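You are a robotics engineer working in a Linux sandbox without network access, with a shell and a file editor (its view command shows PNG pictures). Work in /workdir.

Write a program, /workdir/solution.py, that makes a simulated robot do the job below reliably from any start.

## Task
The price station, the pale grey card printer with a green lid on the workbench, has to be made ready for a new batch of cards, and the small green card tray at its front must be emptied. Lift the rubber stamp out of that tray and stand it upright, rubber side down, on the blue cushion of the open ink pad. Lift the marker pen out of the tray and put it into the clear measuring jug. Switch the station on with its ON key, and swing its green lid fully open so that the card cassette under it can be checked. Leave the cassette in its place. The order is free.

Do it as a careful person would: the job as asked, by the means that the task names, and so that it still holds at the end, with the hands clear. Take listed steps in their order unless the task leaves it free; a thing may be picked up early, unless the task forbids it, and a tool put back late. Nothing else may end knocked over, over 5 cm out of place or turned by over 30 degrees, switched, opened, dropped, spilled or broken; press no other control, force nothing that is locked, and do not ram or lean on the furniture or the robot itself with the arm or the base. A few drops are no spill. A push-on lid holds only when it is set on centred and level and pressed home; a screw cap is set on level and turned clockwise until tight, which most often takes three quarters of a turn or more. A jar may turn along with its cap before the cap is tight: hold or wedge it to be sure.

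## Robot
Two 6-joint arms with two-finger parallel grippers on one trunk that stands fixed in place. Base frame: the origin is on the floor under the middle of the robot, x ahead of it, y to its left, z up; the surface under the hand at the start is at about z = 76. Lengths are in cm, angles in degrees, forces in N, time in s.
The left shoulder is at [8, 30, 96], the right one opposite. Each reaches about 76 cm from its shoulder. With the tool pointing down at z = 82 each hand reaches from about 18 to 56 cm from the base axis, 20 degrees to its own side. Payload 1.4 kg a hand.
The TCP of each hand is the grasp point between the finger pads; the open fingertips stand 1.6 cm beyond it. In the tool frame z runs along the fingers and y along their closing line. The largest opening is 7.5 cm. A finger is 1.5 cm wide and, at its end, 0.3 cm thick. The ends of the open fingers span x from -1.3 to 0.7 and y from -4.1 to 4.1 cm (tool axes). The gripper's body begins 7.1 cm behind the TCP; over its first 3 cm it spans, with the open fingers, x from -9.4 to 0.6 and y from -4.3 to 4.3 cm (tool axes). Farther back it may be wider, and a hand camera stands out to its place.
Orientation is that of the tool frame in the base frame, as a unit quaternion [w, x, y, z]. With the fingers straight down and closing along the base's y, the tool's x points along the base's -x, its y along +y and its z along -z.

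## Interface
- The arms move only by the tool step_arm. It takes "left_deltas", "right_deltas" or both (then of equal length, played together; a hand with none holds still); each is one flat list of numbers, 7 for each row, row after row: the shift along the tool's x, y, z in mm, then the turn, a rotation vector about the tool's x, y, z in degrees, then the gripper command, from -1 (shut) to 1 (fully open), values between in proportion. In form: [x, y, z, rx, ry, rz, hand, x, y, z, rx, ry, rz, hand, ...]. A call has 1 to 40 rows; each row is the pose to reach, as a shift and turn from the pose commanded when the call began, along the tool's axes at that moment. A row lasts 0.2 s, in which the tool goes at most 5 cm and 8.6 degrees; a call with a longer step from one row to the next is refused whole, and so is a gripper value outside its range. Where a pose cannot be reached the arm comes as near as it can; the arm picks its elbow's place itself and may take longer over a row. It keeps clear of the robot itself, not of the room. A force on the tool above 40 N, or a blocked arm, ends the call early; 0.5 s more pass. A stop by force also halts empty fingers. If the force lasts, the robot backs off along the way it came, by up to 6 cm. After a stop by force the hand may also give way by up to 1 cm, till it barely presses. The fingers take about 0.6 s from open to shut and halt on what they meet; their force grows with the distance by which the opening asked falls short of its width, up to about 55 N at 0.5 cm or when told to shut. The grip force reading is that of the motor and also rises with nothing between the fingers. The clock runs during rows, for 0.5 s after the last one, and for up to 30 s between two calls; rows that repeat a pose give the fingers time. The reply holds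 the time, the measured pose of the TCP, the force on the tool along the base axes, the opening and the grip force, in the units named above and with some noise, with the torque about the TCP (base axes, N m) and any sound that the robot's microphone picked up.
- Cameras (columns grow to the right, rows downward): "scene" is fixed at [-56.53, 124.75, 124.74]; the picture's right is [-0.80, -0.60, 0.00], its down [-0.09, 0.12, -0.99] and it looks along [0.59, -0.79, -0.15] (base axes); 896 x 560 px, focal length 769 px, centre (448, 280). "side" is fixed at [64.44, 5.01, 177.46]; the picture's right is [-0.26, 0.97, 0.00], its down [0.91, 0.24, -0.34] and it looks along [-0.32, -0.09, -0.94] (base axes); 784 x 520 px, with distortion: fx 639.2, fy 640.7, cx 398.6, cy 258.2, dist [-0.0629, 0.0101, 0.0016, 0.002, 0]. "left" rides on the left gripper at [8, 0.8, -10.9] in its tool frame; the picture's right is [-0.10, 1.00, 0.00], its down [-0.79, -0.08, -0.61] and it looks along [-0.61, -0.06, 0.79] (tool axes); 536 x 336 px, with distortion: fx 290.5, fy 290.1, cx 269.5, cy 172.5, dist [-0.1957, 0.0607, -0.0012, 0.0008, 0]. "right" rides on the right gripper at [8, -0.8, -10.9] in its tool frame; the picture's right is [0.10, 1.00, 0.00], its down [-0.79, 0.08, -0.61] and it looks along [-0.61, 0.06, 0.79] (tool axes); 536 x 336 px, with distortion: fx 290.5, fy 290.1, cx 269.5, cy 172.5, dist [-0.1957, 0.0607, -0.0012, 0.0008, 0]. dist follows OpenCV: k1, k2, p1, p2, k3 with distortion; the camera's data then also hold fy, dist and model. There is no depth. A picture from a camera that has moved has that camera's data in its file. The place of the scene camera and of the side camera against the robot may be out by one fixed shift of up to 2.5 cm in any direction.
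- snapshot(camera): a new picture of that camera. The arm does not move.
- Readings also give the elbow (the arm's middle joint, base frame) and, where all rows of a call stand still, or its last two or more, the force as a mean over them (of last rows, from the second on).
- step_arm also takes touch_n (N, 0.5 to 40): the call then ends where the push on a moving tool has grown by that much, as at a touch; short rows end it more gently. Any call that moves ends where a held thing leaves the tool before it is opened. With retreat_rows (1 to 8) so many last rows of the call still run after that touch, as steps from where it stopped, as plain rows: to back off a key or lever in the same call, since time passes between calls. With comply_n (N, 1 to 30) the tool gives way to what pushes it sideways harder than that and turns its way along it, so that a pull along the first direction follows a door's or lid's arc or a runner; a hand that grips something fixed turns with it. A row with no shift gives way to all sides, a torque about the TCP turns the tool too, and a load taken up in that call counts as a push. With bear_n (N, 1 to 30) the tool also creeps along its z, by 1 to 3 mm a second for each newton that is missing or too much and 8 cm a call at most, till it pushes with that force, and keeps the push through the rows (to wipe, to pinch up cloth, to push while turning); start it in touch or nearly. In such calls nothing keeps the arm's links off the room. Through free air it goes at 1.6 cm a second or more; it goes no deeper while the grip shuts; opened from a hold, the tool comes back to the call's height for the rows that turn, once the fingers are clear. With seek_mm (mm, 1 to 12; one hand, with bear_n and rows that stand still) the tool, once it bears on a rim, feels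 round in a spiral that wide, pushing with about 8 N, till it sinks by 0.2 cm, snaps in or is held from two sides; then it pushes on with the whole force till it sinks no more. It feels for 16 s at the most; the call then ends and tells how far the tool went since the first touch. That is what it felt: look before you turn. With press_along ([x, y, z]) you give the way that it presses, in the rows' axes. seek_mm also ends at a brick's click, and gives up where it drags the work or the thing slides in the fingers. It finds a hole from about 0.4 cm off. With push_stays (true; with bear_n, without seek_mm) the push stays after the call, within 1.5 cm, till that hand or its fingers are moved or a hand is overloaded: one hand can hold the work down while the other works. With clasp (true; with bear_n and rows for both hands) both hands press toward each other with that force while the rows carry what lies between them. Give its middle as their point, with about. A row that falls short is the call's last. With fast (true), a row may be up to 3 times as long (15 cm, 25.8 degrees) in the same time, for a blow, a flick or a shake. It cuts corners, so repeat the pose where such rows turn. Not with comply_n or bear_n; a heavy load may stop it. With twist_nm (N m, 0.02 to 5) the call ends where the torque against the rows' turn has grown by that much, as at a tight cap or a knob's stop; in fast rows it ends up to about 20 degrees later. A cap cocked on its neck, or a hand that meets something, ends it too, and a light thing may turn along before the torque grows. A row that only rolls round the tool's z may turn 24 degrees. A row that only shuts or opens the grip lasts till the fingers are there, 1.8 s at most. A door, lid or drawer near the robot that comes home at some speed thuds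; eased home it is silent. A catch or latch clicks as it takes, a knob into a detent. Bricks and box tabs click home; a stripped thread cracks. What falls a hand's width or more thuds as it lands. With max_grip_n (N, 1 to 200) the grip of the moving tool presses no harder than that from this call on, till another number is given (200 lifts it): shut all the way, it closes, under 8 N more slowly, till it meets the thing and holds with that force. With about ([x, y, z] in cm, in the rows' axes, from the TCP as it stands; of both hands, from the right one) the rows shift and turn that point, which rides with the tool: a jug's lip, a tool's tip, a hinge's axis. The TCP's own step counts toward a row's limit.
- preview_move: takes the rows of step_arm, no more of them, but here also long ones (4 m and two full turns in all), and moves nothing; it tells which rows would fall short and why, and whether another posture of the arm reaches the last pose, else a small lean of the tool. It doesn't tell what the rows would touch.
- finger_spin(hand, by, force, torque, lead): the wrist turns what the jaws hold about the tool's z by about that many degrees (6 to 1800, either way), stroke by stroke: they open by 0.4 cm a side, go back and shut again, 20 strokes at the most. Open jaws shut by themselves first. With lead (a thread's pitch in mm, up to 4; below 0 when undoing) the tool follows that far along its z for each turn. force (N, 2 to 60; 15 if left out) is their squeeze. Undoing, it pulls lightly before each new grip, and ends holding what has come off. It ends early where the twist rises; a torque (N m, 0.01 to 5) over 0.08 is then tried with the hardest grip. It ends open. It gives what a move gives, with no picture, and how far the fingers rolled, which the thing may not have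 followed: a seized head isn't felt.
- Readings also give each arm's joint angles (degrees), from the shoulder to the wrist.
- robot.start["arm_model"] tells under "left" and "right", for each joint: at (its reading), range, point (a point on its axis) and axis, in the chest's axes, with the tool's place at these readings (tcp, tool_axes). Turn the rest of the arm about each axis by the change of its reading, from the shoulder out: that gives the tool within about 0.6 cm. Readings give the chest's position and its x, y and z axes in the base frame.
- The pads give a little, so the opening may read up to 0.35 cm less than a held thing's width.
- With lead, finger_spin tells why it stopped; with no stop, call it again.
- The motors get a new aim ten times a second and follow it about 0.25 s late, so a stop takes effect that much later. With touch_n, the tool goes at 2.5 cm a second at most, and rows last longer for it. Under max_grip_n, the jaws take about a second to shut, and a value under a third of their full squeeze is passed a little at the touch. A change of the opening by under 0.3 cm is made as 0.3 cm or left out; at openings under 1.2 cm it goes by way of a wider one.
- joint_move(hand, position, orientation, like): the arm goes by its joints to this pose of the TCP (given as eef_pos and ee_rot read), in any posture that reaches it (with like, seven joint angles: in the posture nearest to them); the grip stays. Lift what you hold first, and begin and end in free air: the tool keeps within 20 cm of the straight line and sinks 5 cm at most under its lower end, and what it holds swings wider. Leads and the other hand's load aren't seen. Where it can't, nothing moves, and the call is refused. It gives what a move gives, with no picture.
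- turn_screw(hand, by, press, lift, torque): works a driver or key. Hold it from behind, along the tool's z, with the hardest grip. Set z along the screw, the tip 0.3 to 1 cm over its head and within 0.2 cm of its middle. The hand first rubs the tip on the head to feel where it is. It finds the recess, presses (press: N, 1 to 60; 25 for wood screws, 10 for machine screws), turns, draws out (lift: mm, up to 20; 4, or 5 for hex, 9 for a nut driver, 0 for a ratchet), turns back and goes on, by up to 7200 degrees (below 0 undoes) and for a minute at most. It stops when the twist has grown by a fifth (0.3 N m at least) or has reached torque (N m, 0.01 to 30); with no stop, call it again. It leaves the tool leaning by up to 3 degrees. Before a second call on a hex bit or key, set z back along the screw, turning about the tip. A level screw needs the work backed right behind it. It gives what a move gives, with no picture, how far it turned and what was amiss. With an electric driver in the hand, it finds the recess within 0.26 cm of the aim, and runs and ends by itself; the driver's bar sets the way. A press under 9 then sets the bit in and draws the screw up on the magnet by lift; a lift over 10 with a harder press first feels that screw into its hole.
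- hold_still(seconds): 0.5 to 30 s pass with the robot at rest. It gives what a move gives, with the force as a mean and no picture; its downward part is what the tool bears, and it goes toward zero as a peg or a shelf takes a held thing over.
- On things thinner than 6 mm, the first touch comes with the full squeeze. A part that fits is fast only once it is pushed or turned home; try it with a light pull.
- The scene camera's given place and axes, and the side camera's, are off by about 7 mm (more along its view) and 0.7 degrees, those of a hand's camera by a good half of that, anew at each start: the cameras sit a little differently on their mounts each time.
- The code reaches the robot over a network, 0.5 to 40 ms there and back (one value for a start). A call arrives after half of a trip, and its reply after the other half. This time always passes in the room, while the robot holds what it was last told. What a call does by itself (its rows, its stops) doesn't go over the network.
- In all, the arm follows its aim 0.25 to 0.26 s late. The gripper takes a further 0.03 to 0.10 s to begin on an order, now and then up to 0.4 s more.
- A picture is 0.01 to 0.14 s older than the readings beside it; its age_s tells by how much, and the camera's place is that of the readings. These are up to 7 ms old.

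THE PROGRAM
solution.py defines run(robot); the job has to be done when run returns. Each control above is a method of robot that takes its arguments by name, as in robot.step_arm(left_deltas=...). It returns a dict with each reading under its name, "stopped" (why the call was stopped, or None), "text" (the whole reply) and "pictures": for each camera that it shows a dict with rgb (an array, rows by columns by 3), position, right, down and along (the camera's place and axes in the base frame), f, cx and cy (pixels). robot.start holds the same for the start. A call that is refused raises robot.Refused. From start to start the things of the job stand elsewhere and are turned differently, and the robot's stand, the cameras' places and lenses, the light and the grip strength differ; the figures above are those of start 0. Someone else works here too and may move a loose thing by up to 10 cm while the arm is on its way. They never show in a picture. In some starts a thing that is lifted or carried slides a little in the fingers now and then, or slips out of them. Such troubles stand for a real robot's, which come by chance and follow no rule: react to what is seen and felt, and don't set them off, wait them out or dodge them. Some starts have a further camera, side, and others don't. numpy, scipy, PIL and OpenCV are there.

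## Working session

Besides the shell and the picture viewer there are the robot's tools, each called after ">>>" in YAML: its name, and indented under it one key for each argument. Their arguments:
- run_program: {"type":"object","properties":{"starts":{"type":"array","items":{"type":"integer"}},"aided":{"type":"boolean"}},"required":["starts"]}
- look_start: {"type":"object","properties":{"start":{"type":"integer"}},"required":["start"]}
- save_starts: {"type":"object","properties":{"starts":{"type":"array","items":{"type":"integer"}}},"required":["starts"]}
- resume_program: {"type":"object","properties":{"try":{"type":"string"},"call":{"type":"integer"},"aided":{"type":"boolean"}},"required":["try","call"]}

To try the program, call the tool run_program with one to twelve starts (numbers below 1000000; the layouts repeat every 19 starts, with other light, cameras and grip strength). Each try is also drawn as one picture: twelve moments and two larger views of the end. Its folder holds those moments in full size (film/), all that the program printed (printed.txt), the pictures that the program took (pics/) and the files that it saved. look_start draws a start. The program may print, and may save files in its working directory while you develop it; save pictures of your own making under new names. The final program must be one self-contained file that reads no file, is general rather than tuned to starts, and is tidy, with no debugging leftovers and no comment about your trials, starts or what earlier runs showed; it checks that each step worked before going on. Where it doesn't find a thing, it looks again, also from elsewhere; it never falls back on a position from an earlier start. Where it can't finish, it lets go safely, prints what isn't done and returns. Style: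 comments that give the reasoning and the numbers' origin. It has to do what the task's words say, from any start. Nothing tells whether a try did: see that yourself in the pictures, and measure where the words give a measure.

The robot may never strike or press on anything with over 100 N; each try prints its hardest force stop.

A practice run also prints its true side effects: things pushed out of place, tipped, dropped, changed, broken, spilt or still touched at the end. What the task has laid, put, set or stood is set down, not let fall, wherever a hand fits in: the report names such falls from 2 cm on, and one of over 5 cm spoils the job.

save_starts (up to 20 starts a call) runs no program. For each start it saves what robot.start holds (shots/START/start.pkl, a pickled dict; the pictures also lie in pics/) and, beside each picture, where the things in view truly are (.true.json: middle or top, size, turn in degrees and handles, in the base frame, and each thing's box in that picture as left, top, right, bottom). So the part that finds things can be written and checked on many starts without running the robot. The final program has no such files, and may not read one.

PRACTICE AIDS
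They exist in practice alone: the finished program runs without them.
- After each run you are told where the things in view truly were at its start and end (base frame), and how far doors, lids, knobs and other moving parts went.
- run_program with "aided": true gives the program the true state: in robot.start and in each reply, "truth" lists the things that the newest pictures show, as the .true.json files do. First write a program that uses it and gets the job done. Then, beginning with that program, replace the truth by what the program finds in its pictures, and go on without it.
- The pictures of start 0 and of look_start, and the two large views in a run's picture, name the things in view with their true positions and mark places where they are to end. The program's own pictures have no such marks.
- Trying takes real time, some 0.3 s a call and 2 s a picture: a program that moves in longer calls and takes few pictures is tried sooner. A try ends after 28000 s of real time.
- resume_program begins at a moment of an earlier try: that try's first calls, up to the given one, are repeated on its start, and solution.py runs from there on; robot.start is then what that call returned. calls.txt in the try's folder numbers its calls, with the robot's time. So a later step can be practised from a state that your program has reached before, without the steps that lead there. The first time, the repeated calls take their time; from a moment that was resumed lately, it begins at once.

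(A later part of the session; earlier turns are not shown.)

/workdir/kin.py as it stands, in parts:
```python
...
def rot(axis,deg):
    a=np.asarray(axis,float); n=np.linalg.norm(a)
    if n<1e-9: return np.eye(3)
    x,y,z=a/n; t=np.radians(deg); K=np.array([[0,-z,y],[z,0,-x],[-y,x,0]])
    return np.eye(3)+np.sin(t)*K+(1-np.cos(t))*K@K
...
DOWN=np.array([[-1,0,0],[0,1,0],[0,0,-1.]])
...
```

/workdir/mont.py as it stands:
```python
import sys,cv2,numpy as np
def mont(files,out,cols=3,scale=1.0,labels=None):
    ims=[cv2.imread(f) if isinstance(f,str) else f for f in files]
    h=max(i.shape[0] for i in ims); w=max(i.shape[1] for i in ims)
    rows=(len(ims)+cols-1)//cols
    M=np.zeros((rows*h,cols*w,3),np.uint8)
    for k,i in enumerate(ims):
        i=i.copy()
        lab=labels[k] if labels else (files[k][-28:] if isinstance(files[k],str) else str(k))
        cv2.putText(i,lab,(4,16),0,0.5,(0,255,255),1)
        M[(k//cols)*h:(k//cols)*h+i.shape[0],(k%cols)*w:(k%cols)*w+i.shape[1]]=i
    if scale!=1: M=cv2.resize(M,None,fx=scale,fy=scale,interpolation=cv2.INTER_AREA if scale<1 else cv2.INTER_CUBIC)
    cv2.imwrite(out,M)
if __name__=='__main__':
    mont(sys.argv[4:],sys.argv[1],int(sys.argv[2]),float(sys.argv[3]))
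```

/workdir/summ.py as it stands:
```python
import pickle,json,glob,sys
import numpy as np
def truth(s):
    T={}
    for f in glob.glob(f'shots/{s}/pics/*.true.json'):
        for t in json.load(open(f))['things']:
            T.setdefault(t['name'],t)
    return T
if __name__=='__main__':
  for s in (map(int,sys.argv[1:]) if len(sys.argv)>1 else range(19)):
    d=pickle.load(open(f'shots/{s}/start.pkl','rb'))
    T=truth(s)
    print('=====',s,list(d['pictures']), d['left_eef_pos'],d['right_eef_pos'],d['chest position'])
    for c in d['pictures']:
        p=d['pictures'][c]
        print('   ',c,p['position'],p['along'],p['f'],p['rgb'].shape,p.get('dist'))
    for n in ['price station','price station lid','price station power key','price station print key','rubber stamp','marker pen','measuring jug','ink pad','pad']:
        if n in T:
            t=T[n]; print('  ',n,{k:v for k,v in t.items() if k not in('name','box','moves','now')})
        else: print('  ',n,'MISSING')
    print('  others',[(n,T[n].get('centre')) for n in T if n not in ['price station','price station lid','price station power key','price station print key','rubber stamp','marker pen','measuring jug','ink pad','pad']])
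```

View /workdir/v/a.png

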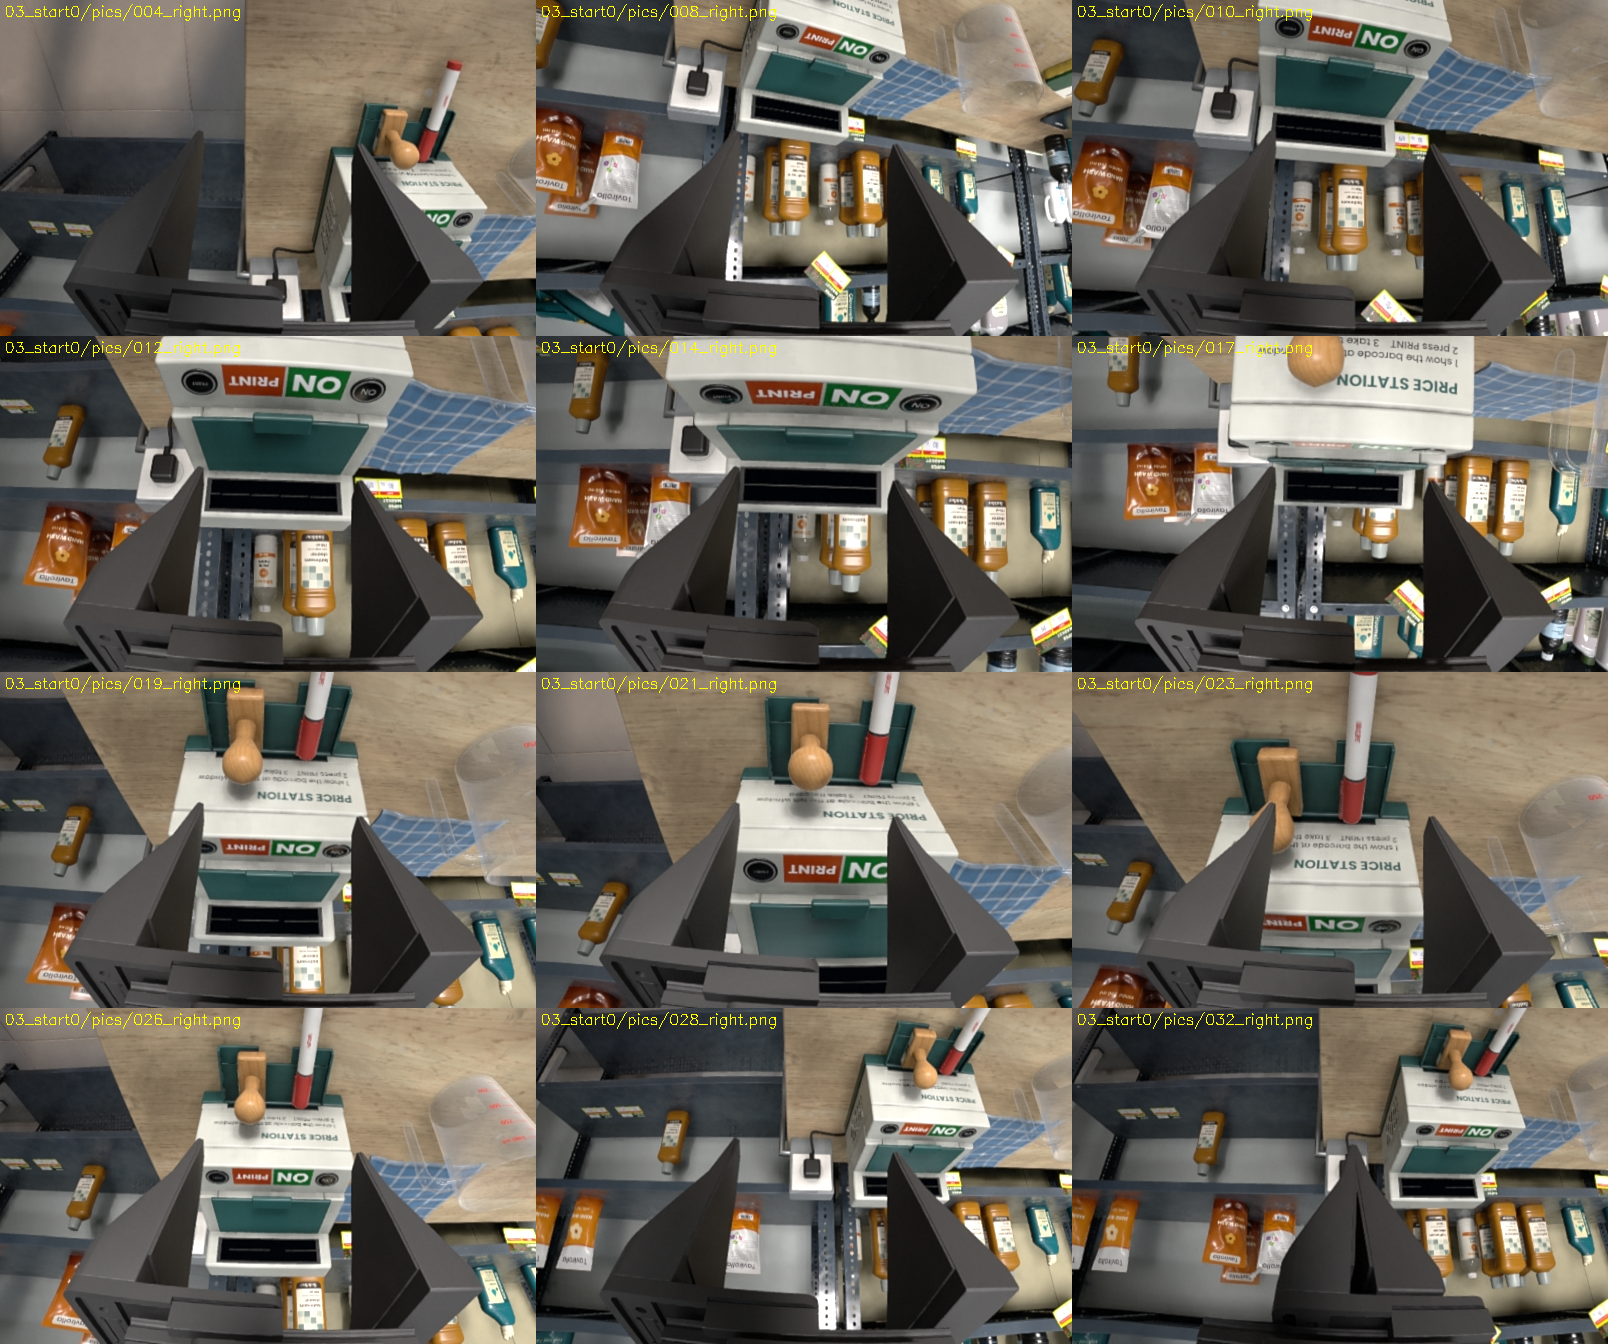

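```bash
cd /workdir; python3 mont.py v/a.png 3 1 $(ls runs/003_start0/pics/*left.png | tail -9)
```

```text
(no output)
```

View /workdir/v/a.png

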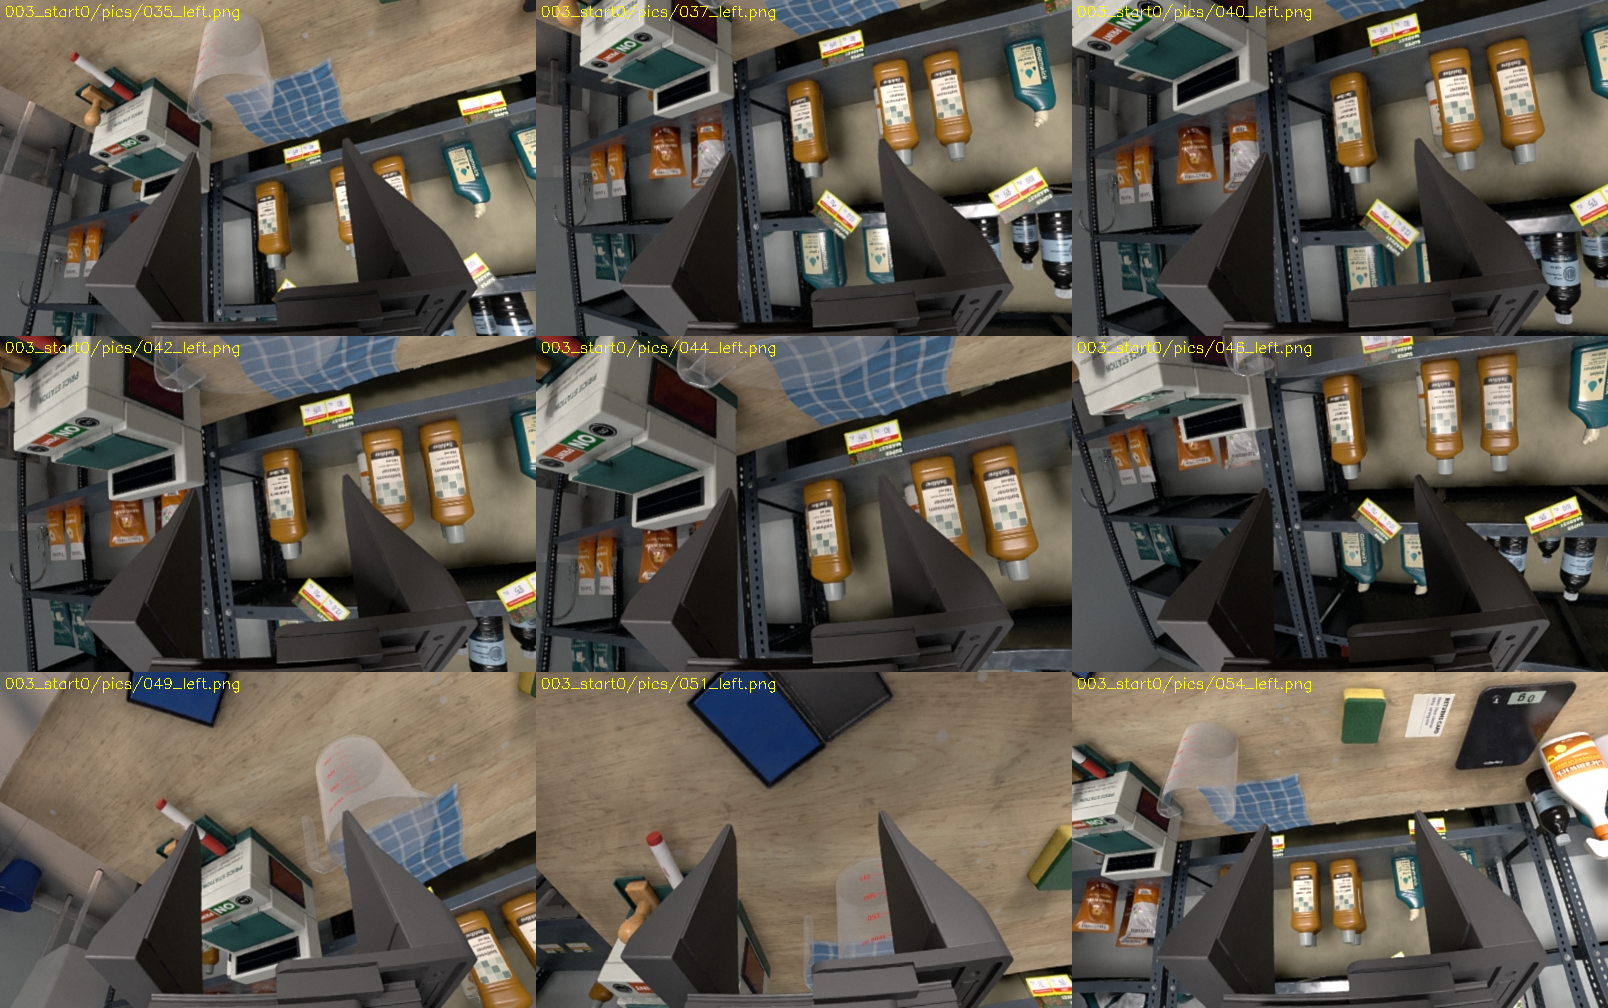

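```bash
cd /workdir; cat > zoom.py <<'E'
import cv2,sys,numpy as np
def zoom(im,x0,y0,x1,y1,s=4,gam=0.8,step=20):
    if isinstance(im,str): im=cv2.imread(im)
    c=im[y0:y1,x0:x1]; c=(255*(c/255.)**gam).astype('uint8')
    c=cv2.resize(c,None,fx=s,fy=s,interpolation=cv2.INTER_CUBIC)
    if step:
      for x in range(-(-x0//step)*step,x1,step):
        u=int((x-x0+.5)*s); cv2.line(c,(u,0),(u,8),(0,255,255),1); cv2.putText(c,str(x),(u-12,20),0,0.4,(0,255,255),1)
      for y in range(-(-y0//step)*step,y1,step):
        v=int((y-y0+.5)*s); cv2.line(c,(0,v),(8,v),(0,255,255),1); cv2.putText(c,str(y),(10,v+4),0,0.4,(0,255,255),1)
    return c
if __name__=='__main__':
    a=sys.argv; cv2.imwrite('v/z.png',zoom(a[1],*map(int,a[2:7])))
E
python3 - <<'E'
from zoom import *; from mont import mont
mont([zoom('runs/003_start0/pics/012_right.png',150,0,420,200,3),zoom('runs/003_start0/pics/021_right.png',180,10,450,310,3)],'v/z.png',2)
E
```

```text
(no output)
```

View /workdir/v/z.png

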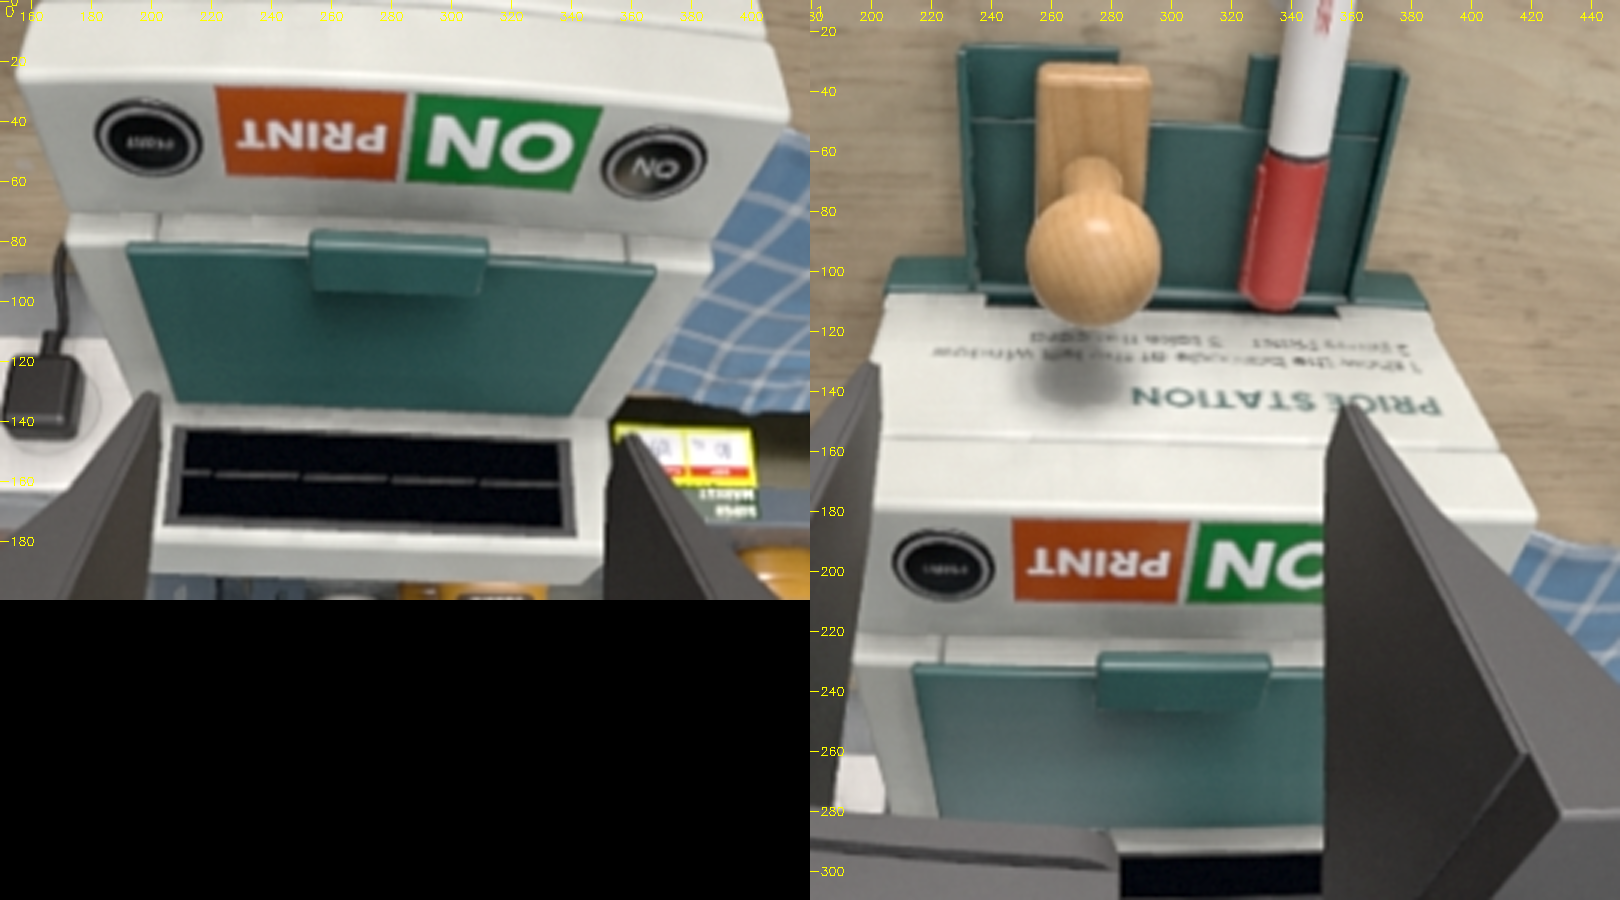

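```bash
cd /workdir; cat > camu.py <<'E'
import numpy as np, json, cv2
from scipy.spatial.transform import Rotation as Rot
class Cam:
    def __init__(s,d):
        s.p=np.array(d['position'],float); s.R=Rot.from_matrix(np.array([d['right'],d['down'],d['along']]).T).as_matrix()
        s.f=np.array([d['f'],d.get('fy',d['f'])]); s.c=np.array([d['cx'],d['cy']]); s.k=np.array(d.get('dist',[0]*5),float)
    def moved(s,v):
        import copy; c=copy.copy(s); c.p=s.p+v[:3]; c.R=Rot.from_rotvec(v[3:],degrees=True).as_matrix()@s.R; return c
    def proj(s,P):
        q=(np.asarray(P,float)-s.p)@s.R; x=q[...,0]/q[...,2]; y=q[...,1]/q[...,2]
        k1,k2,p1,p2,k3=s.k; r=x*x+y*y; g=1+r*(k1+r*(k2+r*k3))
        return np.stack([x*g+2*p1*x*y+p2*(r+2*x*x),y*g+p1*(r+2*y*y)+2*p2*x*y],-1)*s.f+s.c
    def rays(s,uv):
        K=np.array([[s.f[0],0,s.c[0]],[0,s.f[1],s.c[1]],[0,0,1]])
        n=cv2.undistortPointsIter(np.asarray(uv,float).reshape(-1,1,2),K,s.k,None,None,(3,30,1e-6)).reshape(-1,2)
        return np.c_[n,np.ones(len(n))]@s.R.T
    def onz(s,uv,z):
        d=s.rays(uv); return s.p+d*((z-s.p[2])/d[:,2:3])
def load(f): return Cam(json.load(open(f.replace('.png','.json'))))
E
python3 - <<'E'
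from camu import *
from scipy.optimize import least_squares
np.set_printoptions(precision=2,suppress=True)
par=dict(lx0=53.7,lx1=56.3,ly0=0.1,ly1=4.3,lz=88.5,dx0=57.2,dx1=66.8,dy=7,dz=89.9,sx=67.5,sy=7,sz0=90.5,sz1=94,tx=45.6,ty=5.5,tz=78.4,hx0=56,hx1=58.4,hy=2,hz=90.7)
def pts(p):
    return dict(r0=(p['lx0'],-12-p['ly1'],p['lz']),r1=(p['lx0'],-12-p['ly0'],p['lz']),r2=(p['lx1'],-12-p['ly0'],p['lz']),r3=(p['lx1'],-12-p['ly1'],p['lz']),
    g0=(p['lx0'],-12+p['ly0'],p['lz']),g1=(p['lx0'],-12+p['ly1'],p['lz']),g2=(p['lx1'],-12+p['ly1'],p['lz']),g3=(p['lx1'],-12+p['ly0'],p['lz']),
    kp=(55.2,-18,88.65),ko=(55.2,-6,88.65),d0=(p['dx0'],-12-p['dy'],p['dz']),d1=(p['dx0'],-12+p['dy'],p['dz']),d2=(p['dx1'],-12+p['dy'],p['dz']),d3=(p['dx1'],-12-p['dy'],p['dz']),
    s0=(p['sx'],-12-p['sy'],p['sz0']),s1=(p['sx'],-12+p['sy'],p['sz0']),s2=(p['sx'],-12+p['sy'],p['sz1']),s3=(p['sx'],-12-p['sy'],p['sz1']),
    t0=(p['tx'],-12-p['ty'],p['tz']),t1=(p['tx'],-12+p['ty'],p['tz']),knob=(49,-14.5,84.7),
    h0=(p['hx0'],-12-p['hy'],p['hz']),h1=(p['hx0'],-12+p['hy'],p['hz']),h2=(p['hx1'],-12+p['hy'],p['hz']),h3=(p['hx1'],-12-p['hy'],p['hz']))
obs={'012':dict(r0=(221.5,28.5),r1=(285,31),r2=(281.5,60),r3=(225.5,58),g0=(288,31),g1=(351,35),g2=(340,63.5),g3=(285,60.5),kp=(199,45.5),ko=(367.5,53.5),d0=(192.5,82.5),d1=(368,90),d2=(339.5,138),d3=(208.5,133.5),s0=(207.5,141.5),s1=(339.5,146.5),s2=(342,178.5),s3=(203.5,174),h0=(253.5,81),h1=(312.5,83.5),h2=(310,97.5),h3=(253,96.5)),
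'021':dict(r0=(247,182.5),r1=(306.5,183),r2=(302,210),r3=(247.5,210),g0=(309,183),g3=(305,210),kp=(223.7,198),d0=(214,232.5),t0=(229,25.5),t1=(378.5,33),knob=(274,95.5),h0=(275.5,230.5),h1=(333,230.5),h2=(330,246),h3=(275.5,246))}
cams={k:load(f'runs/003_start0/pics/{k}_right.png') for k in obs}
keys=list(par); x0=np.r_[[par[k] for k in keys],np.zeros(6*len(obs))]
def res(x):
    p=dict(zip(keys,x)); P=pts(p); r=[]
    for i,(k,o) in enumerate(obs.items()):
        v=x[len(keys)+6*i:][:6]; c=cams[k].moved(v)
        for n,uv in o.items(): r+=list(c.proj(P[n])-uv)
        r+=list(v[:3]/1)+list(v[3:]/4)
    r+=list((x-x0)[:len(keys)]/1.0)+[(p['dx0']-57.2)*10,(p['dx1']-66.8)*3,(p['tx']-45.6)*10,(p['lz']-88.5)*10,(p['dz']-89.9)*10]
    return np.array(r)
s=least_squares(res,x0); print(dict(zip(keys,s.x.round(2).tolist()))); print(s.x[len(keys):].reshape(-1,6)); print(np.abs(s.fun).max(),s.fun.std())
E
```

```text
{'lx0': 53.64, 'lx1': 56.58, 'ly0': 0.11, 'ly1': 4.28, 'lz': 88.54, 'dx0': 57.43, 'dx1': 66.36, 'dy': 6.72, 'dz': 90.09, 'sx': 67.61, 'sy': 7.11, 'sz0': 90.44, 'sz1': 94.07, 'tx': 45.61, 'ty': 6.05, 'tz': 79.16, 'hx0': 56.61, 'hx1': 58.54, 'hy': 2.14, 'hz': 90.5}
[[ 0.5  -0.42 -0.33  2.39  0.97 -2.41]
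 [ 0.71 -0.18 -0.37  1.05  1.24 -3.42]]
2.288538639971236 0.5414117171047874
```

```bash
cd /workdir
cat > dev/exp2.py <<'E'
def run(robot):
    LOG=[]
    st=robot.start
    last=[st]
    TR={t['name']:t for t in st['truth']}
    K=(np.array(TR['price station lid']['centre'])+[-6.8,0,0])*[1,1,0]
    cmd={h:[np.array(st[h+'_eef_pos']),Rot.from_quat(np.roll(st[h+'_ee_rot'],-1)).as_matrix()] for h in('left','right')}
    grip={'left':1,'right':1}
    def go(h,p,R,g=None,**kw):
        p=np.array(p,float); p0,R0=cmd[h]
        if g is not None: grip[h]=g
        d=R0.T@(p-p0)*10; rv=Rot.from_matrix(R0.T@R).as_rotvec(degrees=True)
        n=int(max(np.linalg.norm(d)/25,np.linalg.norm(rv)/6,2))+1
        rows=[]
        for i in range(1,n+1): rows+=list(d*i/n)+list(rv*i/n)+[grip[h]]
        rows+=rows[-7:]
        r=robot.step_arm(**{h+'_deltas':[float(x) for x in rows]},**kw); last[0]=r; cmd[h]=[p,R]
        if r['stopped']: print(r['stopped'])
        return r
    def snap(c):
        r=robot.snapshot(camera=c); LOG.append((c,r['pictures'][c],last[0],TR)); return r
    def T(tilt,yaw=0,roll=0): return rot(Z,yaw)@rot(Y,-tilt)@rot(Z,roll)@DOWN
    go('left',cmd['left'][0]*[1,1,0]+[0,0,100],DOWN)
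    go('right',[39.7,-30,100],DOWN)
    go('right',[30,-25,104],T(10,10));snap('right')
    for p,R,g in [([-12,-3,102],T(20,0),1),([-6,0,100],T(25,0),1),([-2,0,95],T(45,0),1),([-7,-2.5,92],T(5,0),1),([-12,3,88],T(10,0),1),([-12,3,96],T(10,0),-1),([-1,6,94],T(30,0),-1),([-1,6,92],T(45,20),-1),([-14,0,100],T(20,0),1)]:
        go('right',K+p,R,g); snap('right')
    go('right',[30,-34,102],T(5,0)); snap('right')
    for p,R in [([30,30,104],T(5,0)),([32,22,106],T(18,-20)),([32,12,106],T(20,-30)),([34,4,104],T(20,-45)),([30,4,100],T(5,-45,45)),([34,20,102],T(0,-45)),([26,26,100],T(-20,-10)),([26,36,106],T(15,10))]:
        go('left',p,R); snap('left')
    snap('side');snap('scene')
    pickle.dump(LOG,open('log.pkl','wb'))
E
cat kin.py dev/exp2.py > solution.py
```

```text
(no output)
```

>>> run_program:
  starts: [3,4,8,11]
  aided: true

```text
start 3: the program ran to its end; ended at 40 s after 42 calls; force stops 0; side effects: none; picture: runs/004_start3/film.png
truly, at the start (base frame, cm): rubber stamp middle [49.0, -14.5, 82.3], turned 0.0 degrees; pad top [30.8, -4.4, 77.4], turned 6.0 degrees; marker pen middle [46.0, -8.8, 79.3], turned 0.0 degrees; measuring jug middle [42.4, 22.4, 83.2], turned -11.0 degrees; price station power key middle [55.2, -6.0, 88.6], slid to -0.0 (shut 0.0, open 0.2); price station lid middle [62.0, -12.0, 89.7], turned to -0.0 degrees (shut 0.0, open 92.0); price station print key middle [55.2, -18.0, 88.6], slid to -0.0 (shut 0.0, open 0.2); sponge middle [52.0, 43.0, 77.6]; card cassette middle [63.0, -12.0, 87.5], turned -90.0 degrees; price station middle [59.3, -11.9, 85.2], turned -90.0 degrees; ink pad middle [30.4, -0.8, 76.8], turned 6.0 degrees; returns card middle [55.0, 55.0, 76.0], turned -5.0 degrees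; price station plug middle [77.8, -27.5, 84.8], turned -90.0 degrees; kitchen scale tare button middle [50.4, 65.5, 77.9], slid to -0.0 (shut 0.0, open 0.2); price station cord middle [75.7, -23.1, 77.5]; cleaning cloth middle [78.9, 15.6, 76.1], its own corners [[66.4, 28.7, 76.1], [65.5, 5.0, 76.3], [89.8, 3.6, 76.1], [90.7, 27.3, 76.2]], 100% lying open
truly, at the end (base frame, cm): rubber stamp middle [49.0, -14.5, 82.3], turned 0.0 degrees; pad top [30.8, -4.4, 77.4], turned 6.0 degrees; marker pen middle [46.0, -8.8, 79.3], turned 0.0 degrees; measuring jug middle [42.4, 22.4, 83.2], turned -11.0 degrees; price station power key middle [55.2, -6.0, 88.6], slid to -0.0 (shut 0.0, open 0.2); price station lid middle [62.0, -12.0, 89.7], turned to -0.0 degrees (shut 0.0, open 92.0); price station print key middle [55.2, -18.0, 88.6], slid to -0.0 (shut 0.0, open 0.2); sponge middle [52.0, 43.0, 77.6]; ink pad middle [30.4, -0.8, 76.8], turned 6.0 degrees; card cassette middle [63.0, -12.0, 87.5], turned -90.0 degrees; returns card middle [55.0, 55.0, 76.0], turned -5.0 degrees; price station middle [59.3, -11.9, 85.2], turned -90.0 degrees
truly, parts that move: price station power key slides from 0 (shut) to 2 (open) mm: -0 at the start, -0 to -0 on the way, -0 at the end; price station lid turns from 0 (shut) to 92 (open) degrees: -0 at the start, -0 to -0 on the way, -0 at the end; price station print key slides from 0 (shut) to 2 (open) mm: -0 at the start, -0 to -0 on the way, -0 at the end; kitchen scale tare button slides from 0 (shut) to 2 (open) mm: -0 at the start, -0 to -0 on the way, -0 at the end

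start 4: the program ran to its end; ended at 38 s after 42 calls; force stops 0; side effects: none; picture: runs/004_start4/film.png
truly, at the start (base frame, cm): rubber stamp middle [49.0, -9.5, 82.3], turned 0.0 degrees; pad top [30.9, 34.2, 77.4], turned 169.0 degrees; marker pen middle [46.0, -3.8, 79.3], turned 0.0 degrees; measuring jug middle [53.7, 30.3, 83.2], turned -4.0 degrees; price station power key middle [55.2, -1.0, 88.6], slid to -0.0 (shut 0.0, open 0.2); price station lid middle [62.0, -7.0, 89.7], turned to -0.0 degrees (shut 0.0, open 92.0); ink pad middle [30.2, 30.6, 76.8], turned 169.0 degrees; price station print key middle [55.2, -13.0, 88.6], slid to -0.0 (shut 0.0, open 0.2); sponge middle [52.0, 48.0, 77.6]; price station middle [59.3, -6.9, 85.2], turned -90.0 degrees; returns card middle [55.0, 60.0, 76.0], turned -5.0 degrees; price station plug middle [77.8, -22.5, 84.8], turned -90.0 degrees; price station cord middle [75.7, -18.1, 77.5]; cleaning cloth middle [78.9, 20.6, 76.1], its own corners [[66.4, 33.7, 76.1], [65.5, 10.0, 76.3], [89.8, 8.6, 76.1], [90.7, 32.3, 76.2]], 100% lying open
truly, at the end (base frame, cm): rubber stamp middle [49.0, -9.5, 82.3], turned 0.0 degrees; pad top [30.9, 34.2, 77.4], turned 169.0 degrees; marker pen middle [46.0, -3.8, 79.3], turned 0.0 degrees; measuring jug middle [53.7, 30.3, 83.2], turned -4.0 degrees; price station power key middle [55.2, -1.0, 88.6], slid to -0.0 (shut 0.0, open 0.2); price station lid middle [62.0, -7.0, 89.7], turned to -0.0 degrees (shut 0.0, open 92.0); price station print key middle [55.2, -13.0, 88.6], slid to -0.0 (shut 0.0, open 0.2); ink pad middle [30.2, 30.6, 76.8], turned 169.0 degrees; price station middle [59.3, -6.9, 85.2], turned -90.0 degrees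; price station plug middle [77.8, -22.5, 84.8], turned -90.0 degrees; sponge middle [52.0, 48.0, 77.6]; price station cord middle [75.7, -18.1, 77.5]
truly, parts that move: price station power key slides from 0 (shut) to 2 (open) mm: -0 at the start, -0 to -0 on the way, -0 at the end; price station lid turns from 0 (shut) to 92 (open) degrees: -0 at the start, -0 to -0 on the way, -0 at the end; price station print key slides from 0 (shut) to 2 (open) mm: -0 at the start, -0 to -0 on the way, -0 at the end

start 8: the program ran to its end; ended at 38 s after 42 calls; force stops 0; side effects: none; picture: runs/004_start8/film.png
truly, at the start (base frame, cm): rubber stamp middle [54.0, -14.5, 82.3], turned 0.0 degrees; pad top [32.3, 19.6, 77.4], turned -136.0 degrees; marker pen middle [51.0, -8.8, 79.3], turned 0.0 degrees; measuring jug middle [64.0, 23.5, 83.2], turned 87.0 degrees; price station power key middle [60.2, -6.0, 88.6], slid to -0.0 (shut 0.0, open 0.2); price station lid middle [67.0, -12.0, 89.7], turned to -0.0 degrees (shut 0.0, open 92.0); ink pad middle [34.8, 17.0, 76.8], turned -136.0 degrees; price station print key middle [60.2, -18.0, 88.6], slid to -0.0 (shut 0.0, open 0.2); sponge middle [57.0, 43.0, 77.6]; returns card middle [60.0, 55.0, 76.0], turned -5.0 degrees; price station middle [64.3, -11.9, 85.2], turned -90.0 degrees; kitchen scale tare button middle [55.4, 65.5, 77.9], slid to -0.0 (shut 0.0, open 0.2); price station plug middle [82.8, -27.5, 84.8], turned -90.0 degrees; price station cord middle [80.7, -23.1, 77.5]
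truly, at the end (base frame, cm): rubber stamp middle [54.0, -14.5, 82.3], turned 0.0 degrees; pad top [32.3, 19.6, 77.4], turned -136.0 degrees; marker pen middle [51.0, -8.8, 79.3], turned 0.0 degrees; measuring jug middle [64.0, 23.5, 83.2], turned 87.0 degrees; price station power key middle [60.2, -6.0, 88.6], slid to -0.0 (shut 0.0, open 0.2); price station lid middle [67.0, -12.0, 89.7], turned to -0.0 degrees (shut 0.0, open 92.0); ink pad middle [34.8, 17.0, 76.8], turned -136.0 degrees; price station print key middle [60.2, -18.0, 88.6], slid to -0.0 (shut 0.0, open 0.2); sponge middle [57.0, 43.0, 77.6]
truly, parts that move: price station power key slides from 0 (shut) to 2 (open) mm: -0 at the start, -0 to -0 on the way, -0 at the end; price station lid turns from 0 (shut) to 92 (open) degrees: -0 at the start, -0 to -0 on the way, -0 at the end; price station print key slides from 0 (shut) to 2 (open) mm: -0 at the start, -0 to -0 on the way, -0 at the end; kitchen scale tare button slides from 0 (shut) to 2 (open) mm: -0 at the start, -0 to -0 on the way, -0 at the end

start 11: the program ran to its end; ended at 38 s after 42 calls; force stops 0; side effects: none; picture: runs/004_start11/film.png
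truly, at the start (base frame, cm): rubber stamp middle [44.0, -19.5, 82.3], turned 0.0 degrees; pad top [29.2, 5.5, 77.4], turned 150.0 degrees; marker pen middle [41.0, -13.8, 79.3], turned 0.0 degrees; measuring jug middle [51.5, 5.2, 83.2], turned -112.0 degrees; price station power key middle [50.2, -11.0, 88.6], slid to -0.0 (shut 0.0, open 0.2); price station lid middle [57.0, -17.0, 89.7], turned to -0.0 degrees (shut 0.0, open 92.0); price station print key middle [50.2, -23.0, 88.6], slid to -0.0 (shut 0.0, open 0.2); sponge middle [47.0, 38.0, 77.6]; card cassette middle [58.0, -17.0, 87.5], turned -90.0 degrees; price station middle [54.3, -16.9, 85.2], turned -90.0 degrees; returns card middle [50.0, 50.0, 76.0], turned -5.0 degrees; ink pad middle [27.4, 2.4, 76.8], turned 150.0 degrees; price station plug middle [72.8, -32.5, 84.8], turned -90.0 degrees; price station cord middle [70.7, -28.1, 77.5]; kitchen scale middle [54.0, 66.0, 76.9], turned -90.0 degrees; cleaning cloth middle [73.9, 10.6, 76.1], its own corners [[61.4, 23.7, 76.1], [60.5, 0.0, 76.3], [84.8, -1.4, 76.1], [85.7, 22.3, 76.2]], 100% lying open
truly, at the end (base frame, cm): rubber stamp middle [44.0, -19.5, 82.3], turned 0.0 degrees; pad top [29.2, 5.5, 77.4], turned 150.0 degrees; marker pen middle [41.0, -13.8, 79.3], turned 0.0 degrees; measuring jug middle [51.5, 5.2, 83.2], turned -112.0 degrees; price station power key middle [50.2, -11.0, 88.6], slid to -0.0 (shut 0.0, open 0.2); price station lid middle [57.0, -17.0, 89.7], turned to -0.0 degrees (shut 0.0, open 92.0); price station print key middle [50.2, -23.0, 88.6], slid to -0.0 (shut 0.0, open 0.2); sponge middle [47.0, 38.0, 77.6]; card cassette middle [58.0, -17.0, 87.5], turned -90.0 degrees; returns card middle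 [50.0, 50.0, 76.0], turned -5.0 degrees; price station middle [54.3, -16.9, 85.2], turned -90.0 degrees; ink pad middle [27.4, 2.4, 76.8], turned 150.0 degrees
truly, parts that move: price station power key slides from 0 (shut) to 2 (open) mm: -0 at the start, -0 to -0 on the way, -0 at the end; price station lid turns from 0 (shut) to 92 (open) degrees: -0 at the start, -0 to -0 on the way, -0 at the end; price station print key slides from 0 (shut) to 2 (open) mm: -0 at the start, -0 to -0 on the way, -0 at the end; kitchen scale tare button slides from 0 (shut) to 2 (open) mm: -0 at the start, -0 to -0 on the way, -0 at the end
```

```bash
cd /workdir; python3 mont.py v/a.png 4 0.75 $(ls runs/004_start3/pics/*right.png | tail -11) $(ls runs/004_start3/pics/*left.png | tail -8)
```

```text
(no output)
```

View /workdir/v/a.png

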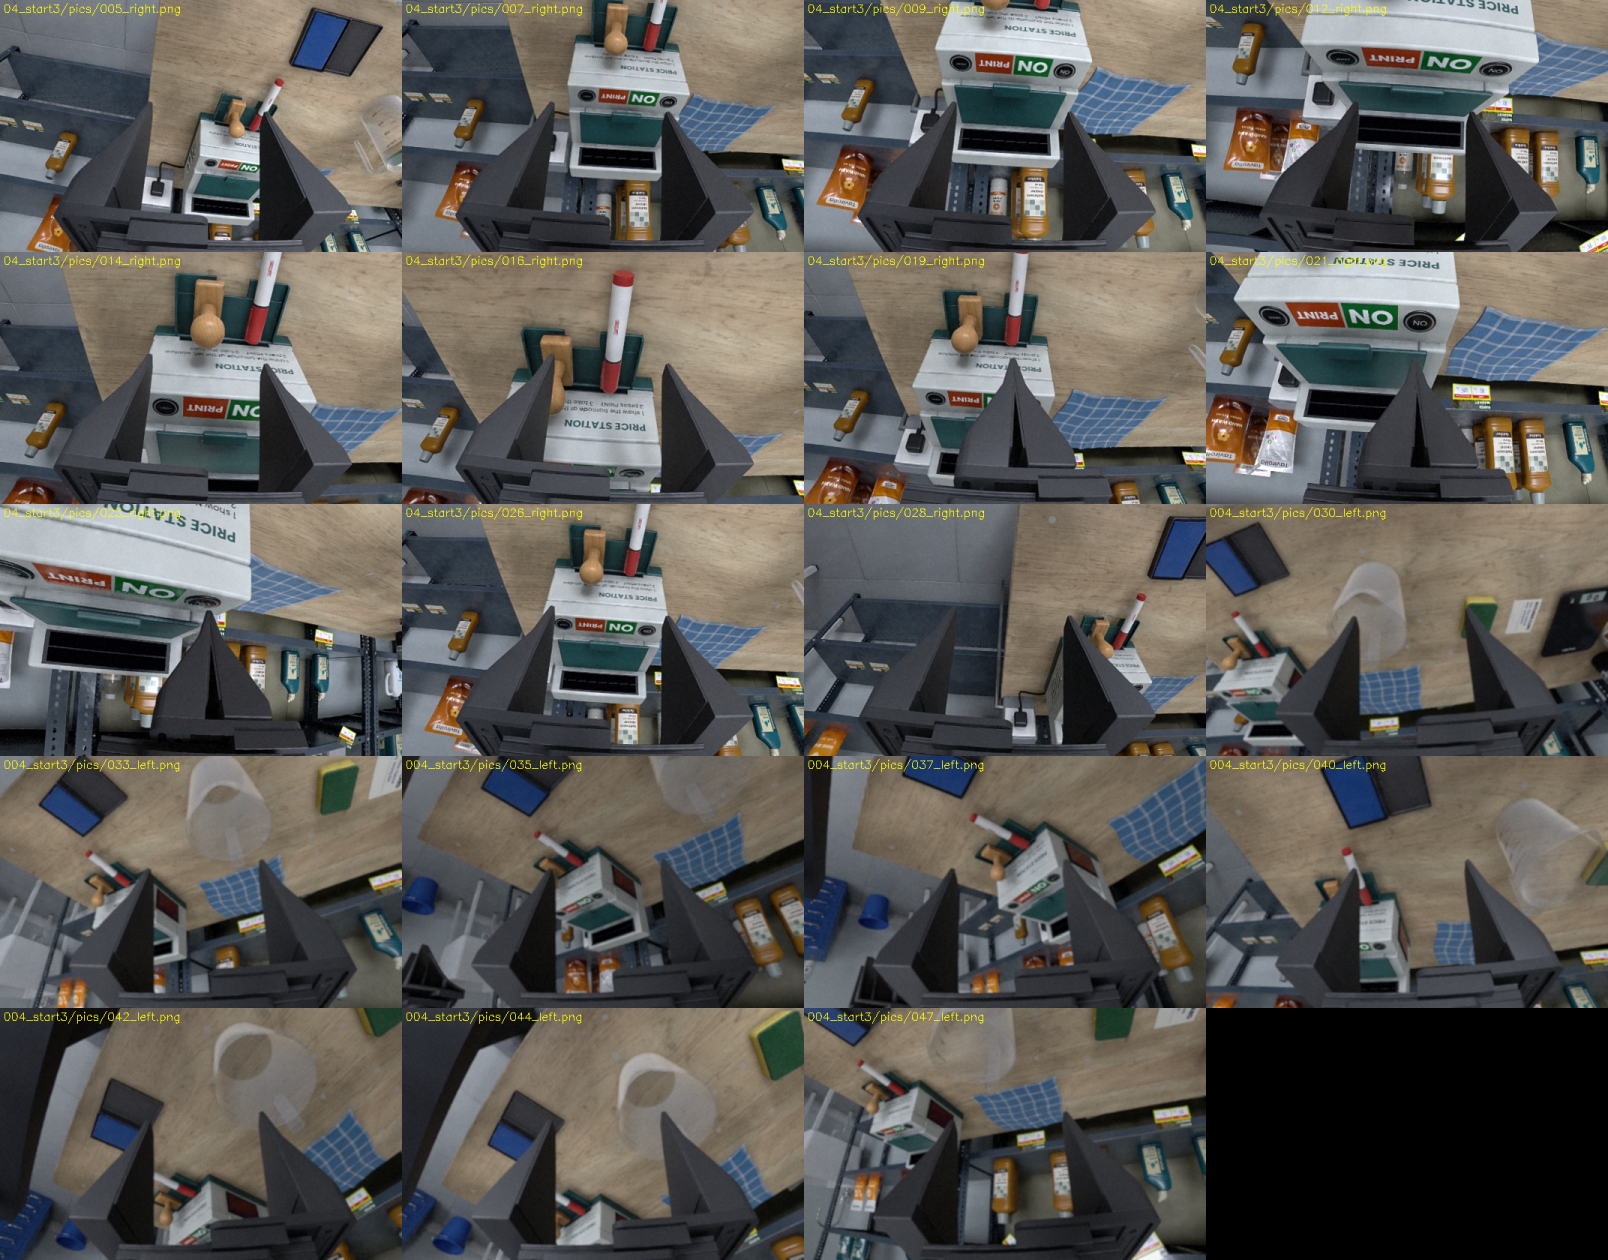

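```bash
cd /workdir; python3 - <<'E'
from zoom import *; from mont import mont
ims=[]
for s in range(0,12):
    im=cv2.imread(f'shots/{s}/pics/000_left.png')
    ims.append(np.hstack([zoom(im,170,120,220,190,4,0.7),zoom(im,325,120,375,190,4,0.7)]))
mont(ims,'v/a.png',4)
E
```

```text
(no output)
```

View /workdir/v/a.png

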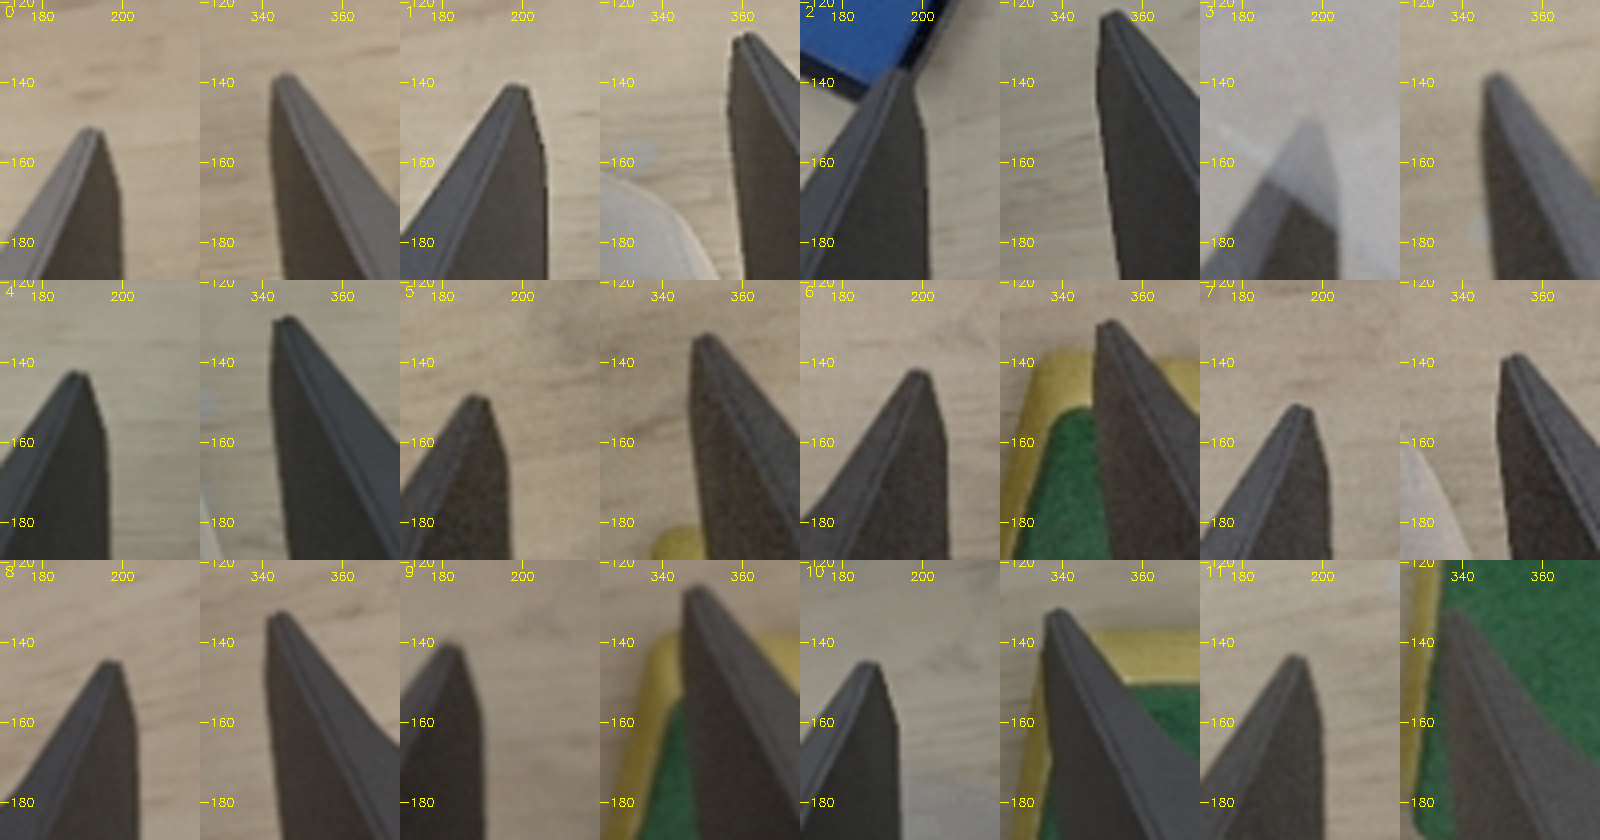

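```bash
cd /workdir; python3 - <<'E'
from zoom import *; from mont import mont
im=cv2.imread('shots/7/pics/000_left.png')
cv2.imwrite('v/z.png',zoom(im,60,120,500,336,3,0.6))
E
```

```text
(no output)
```

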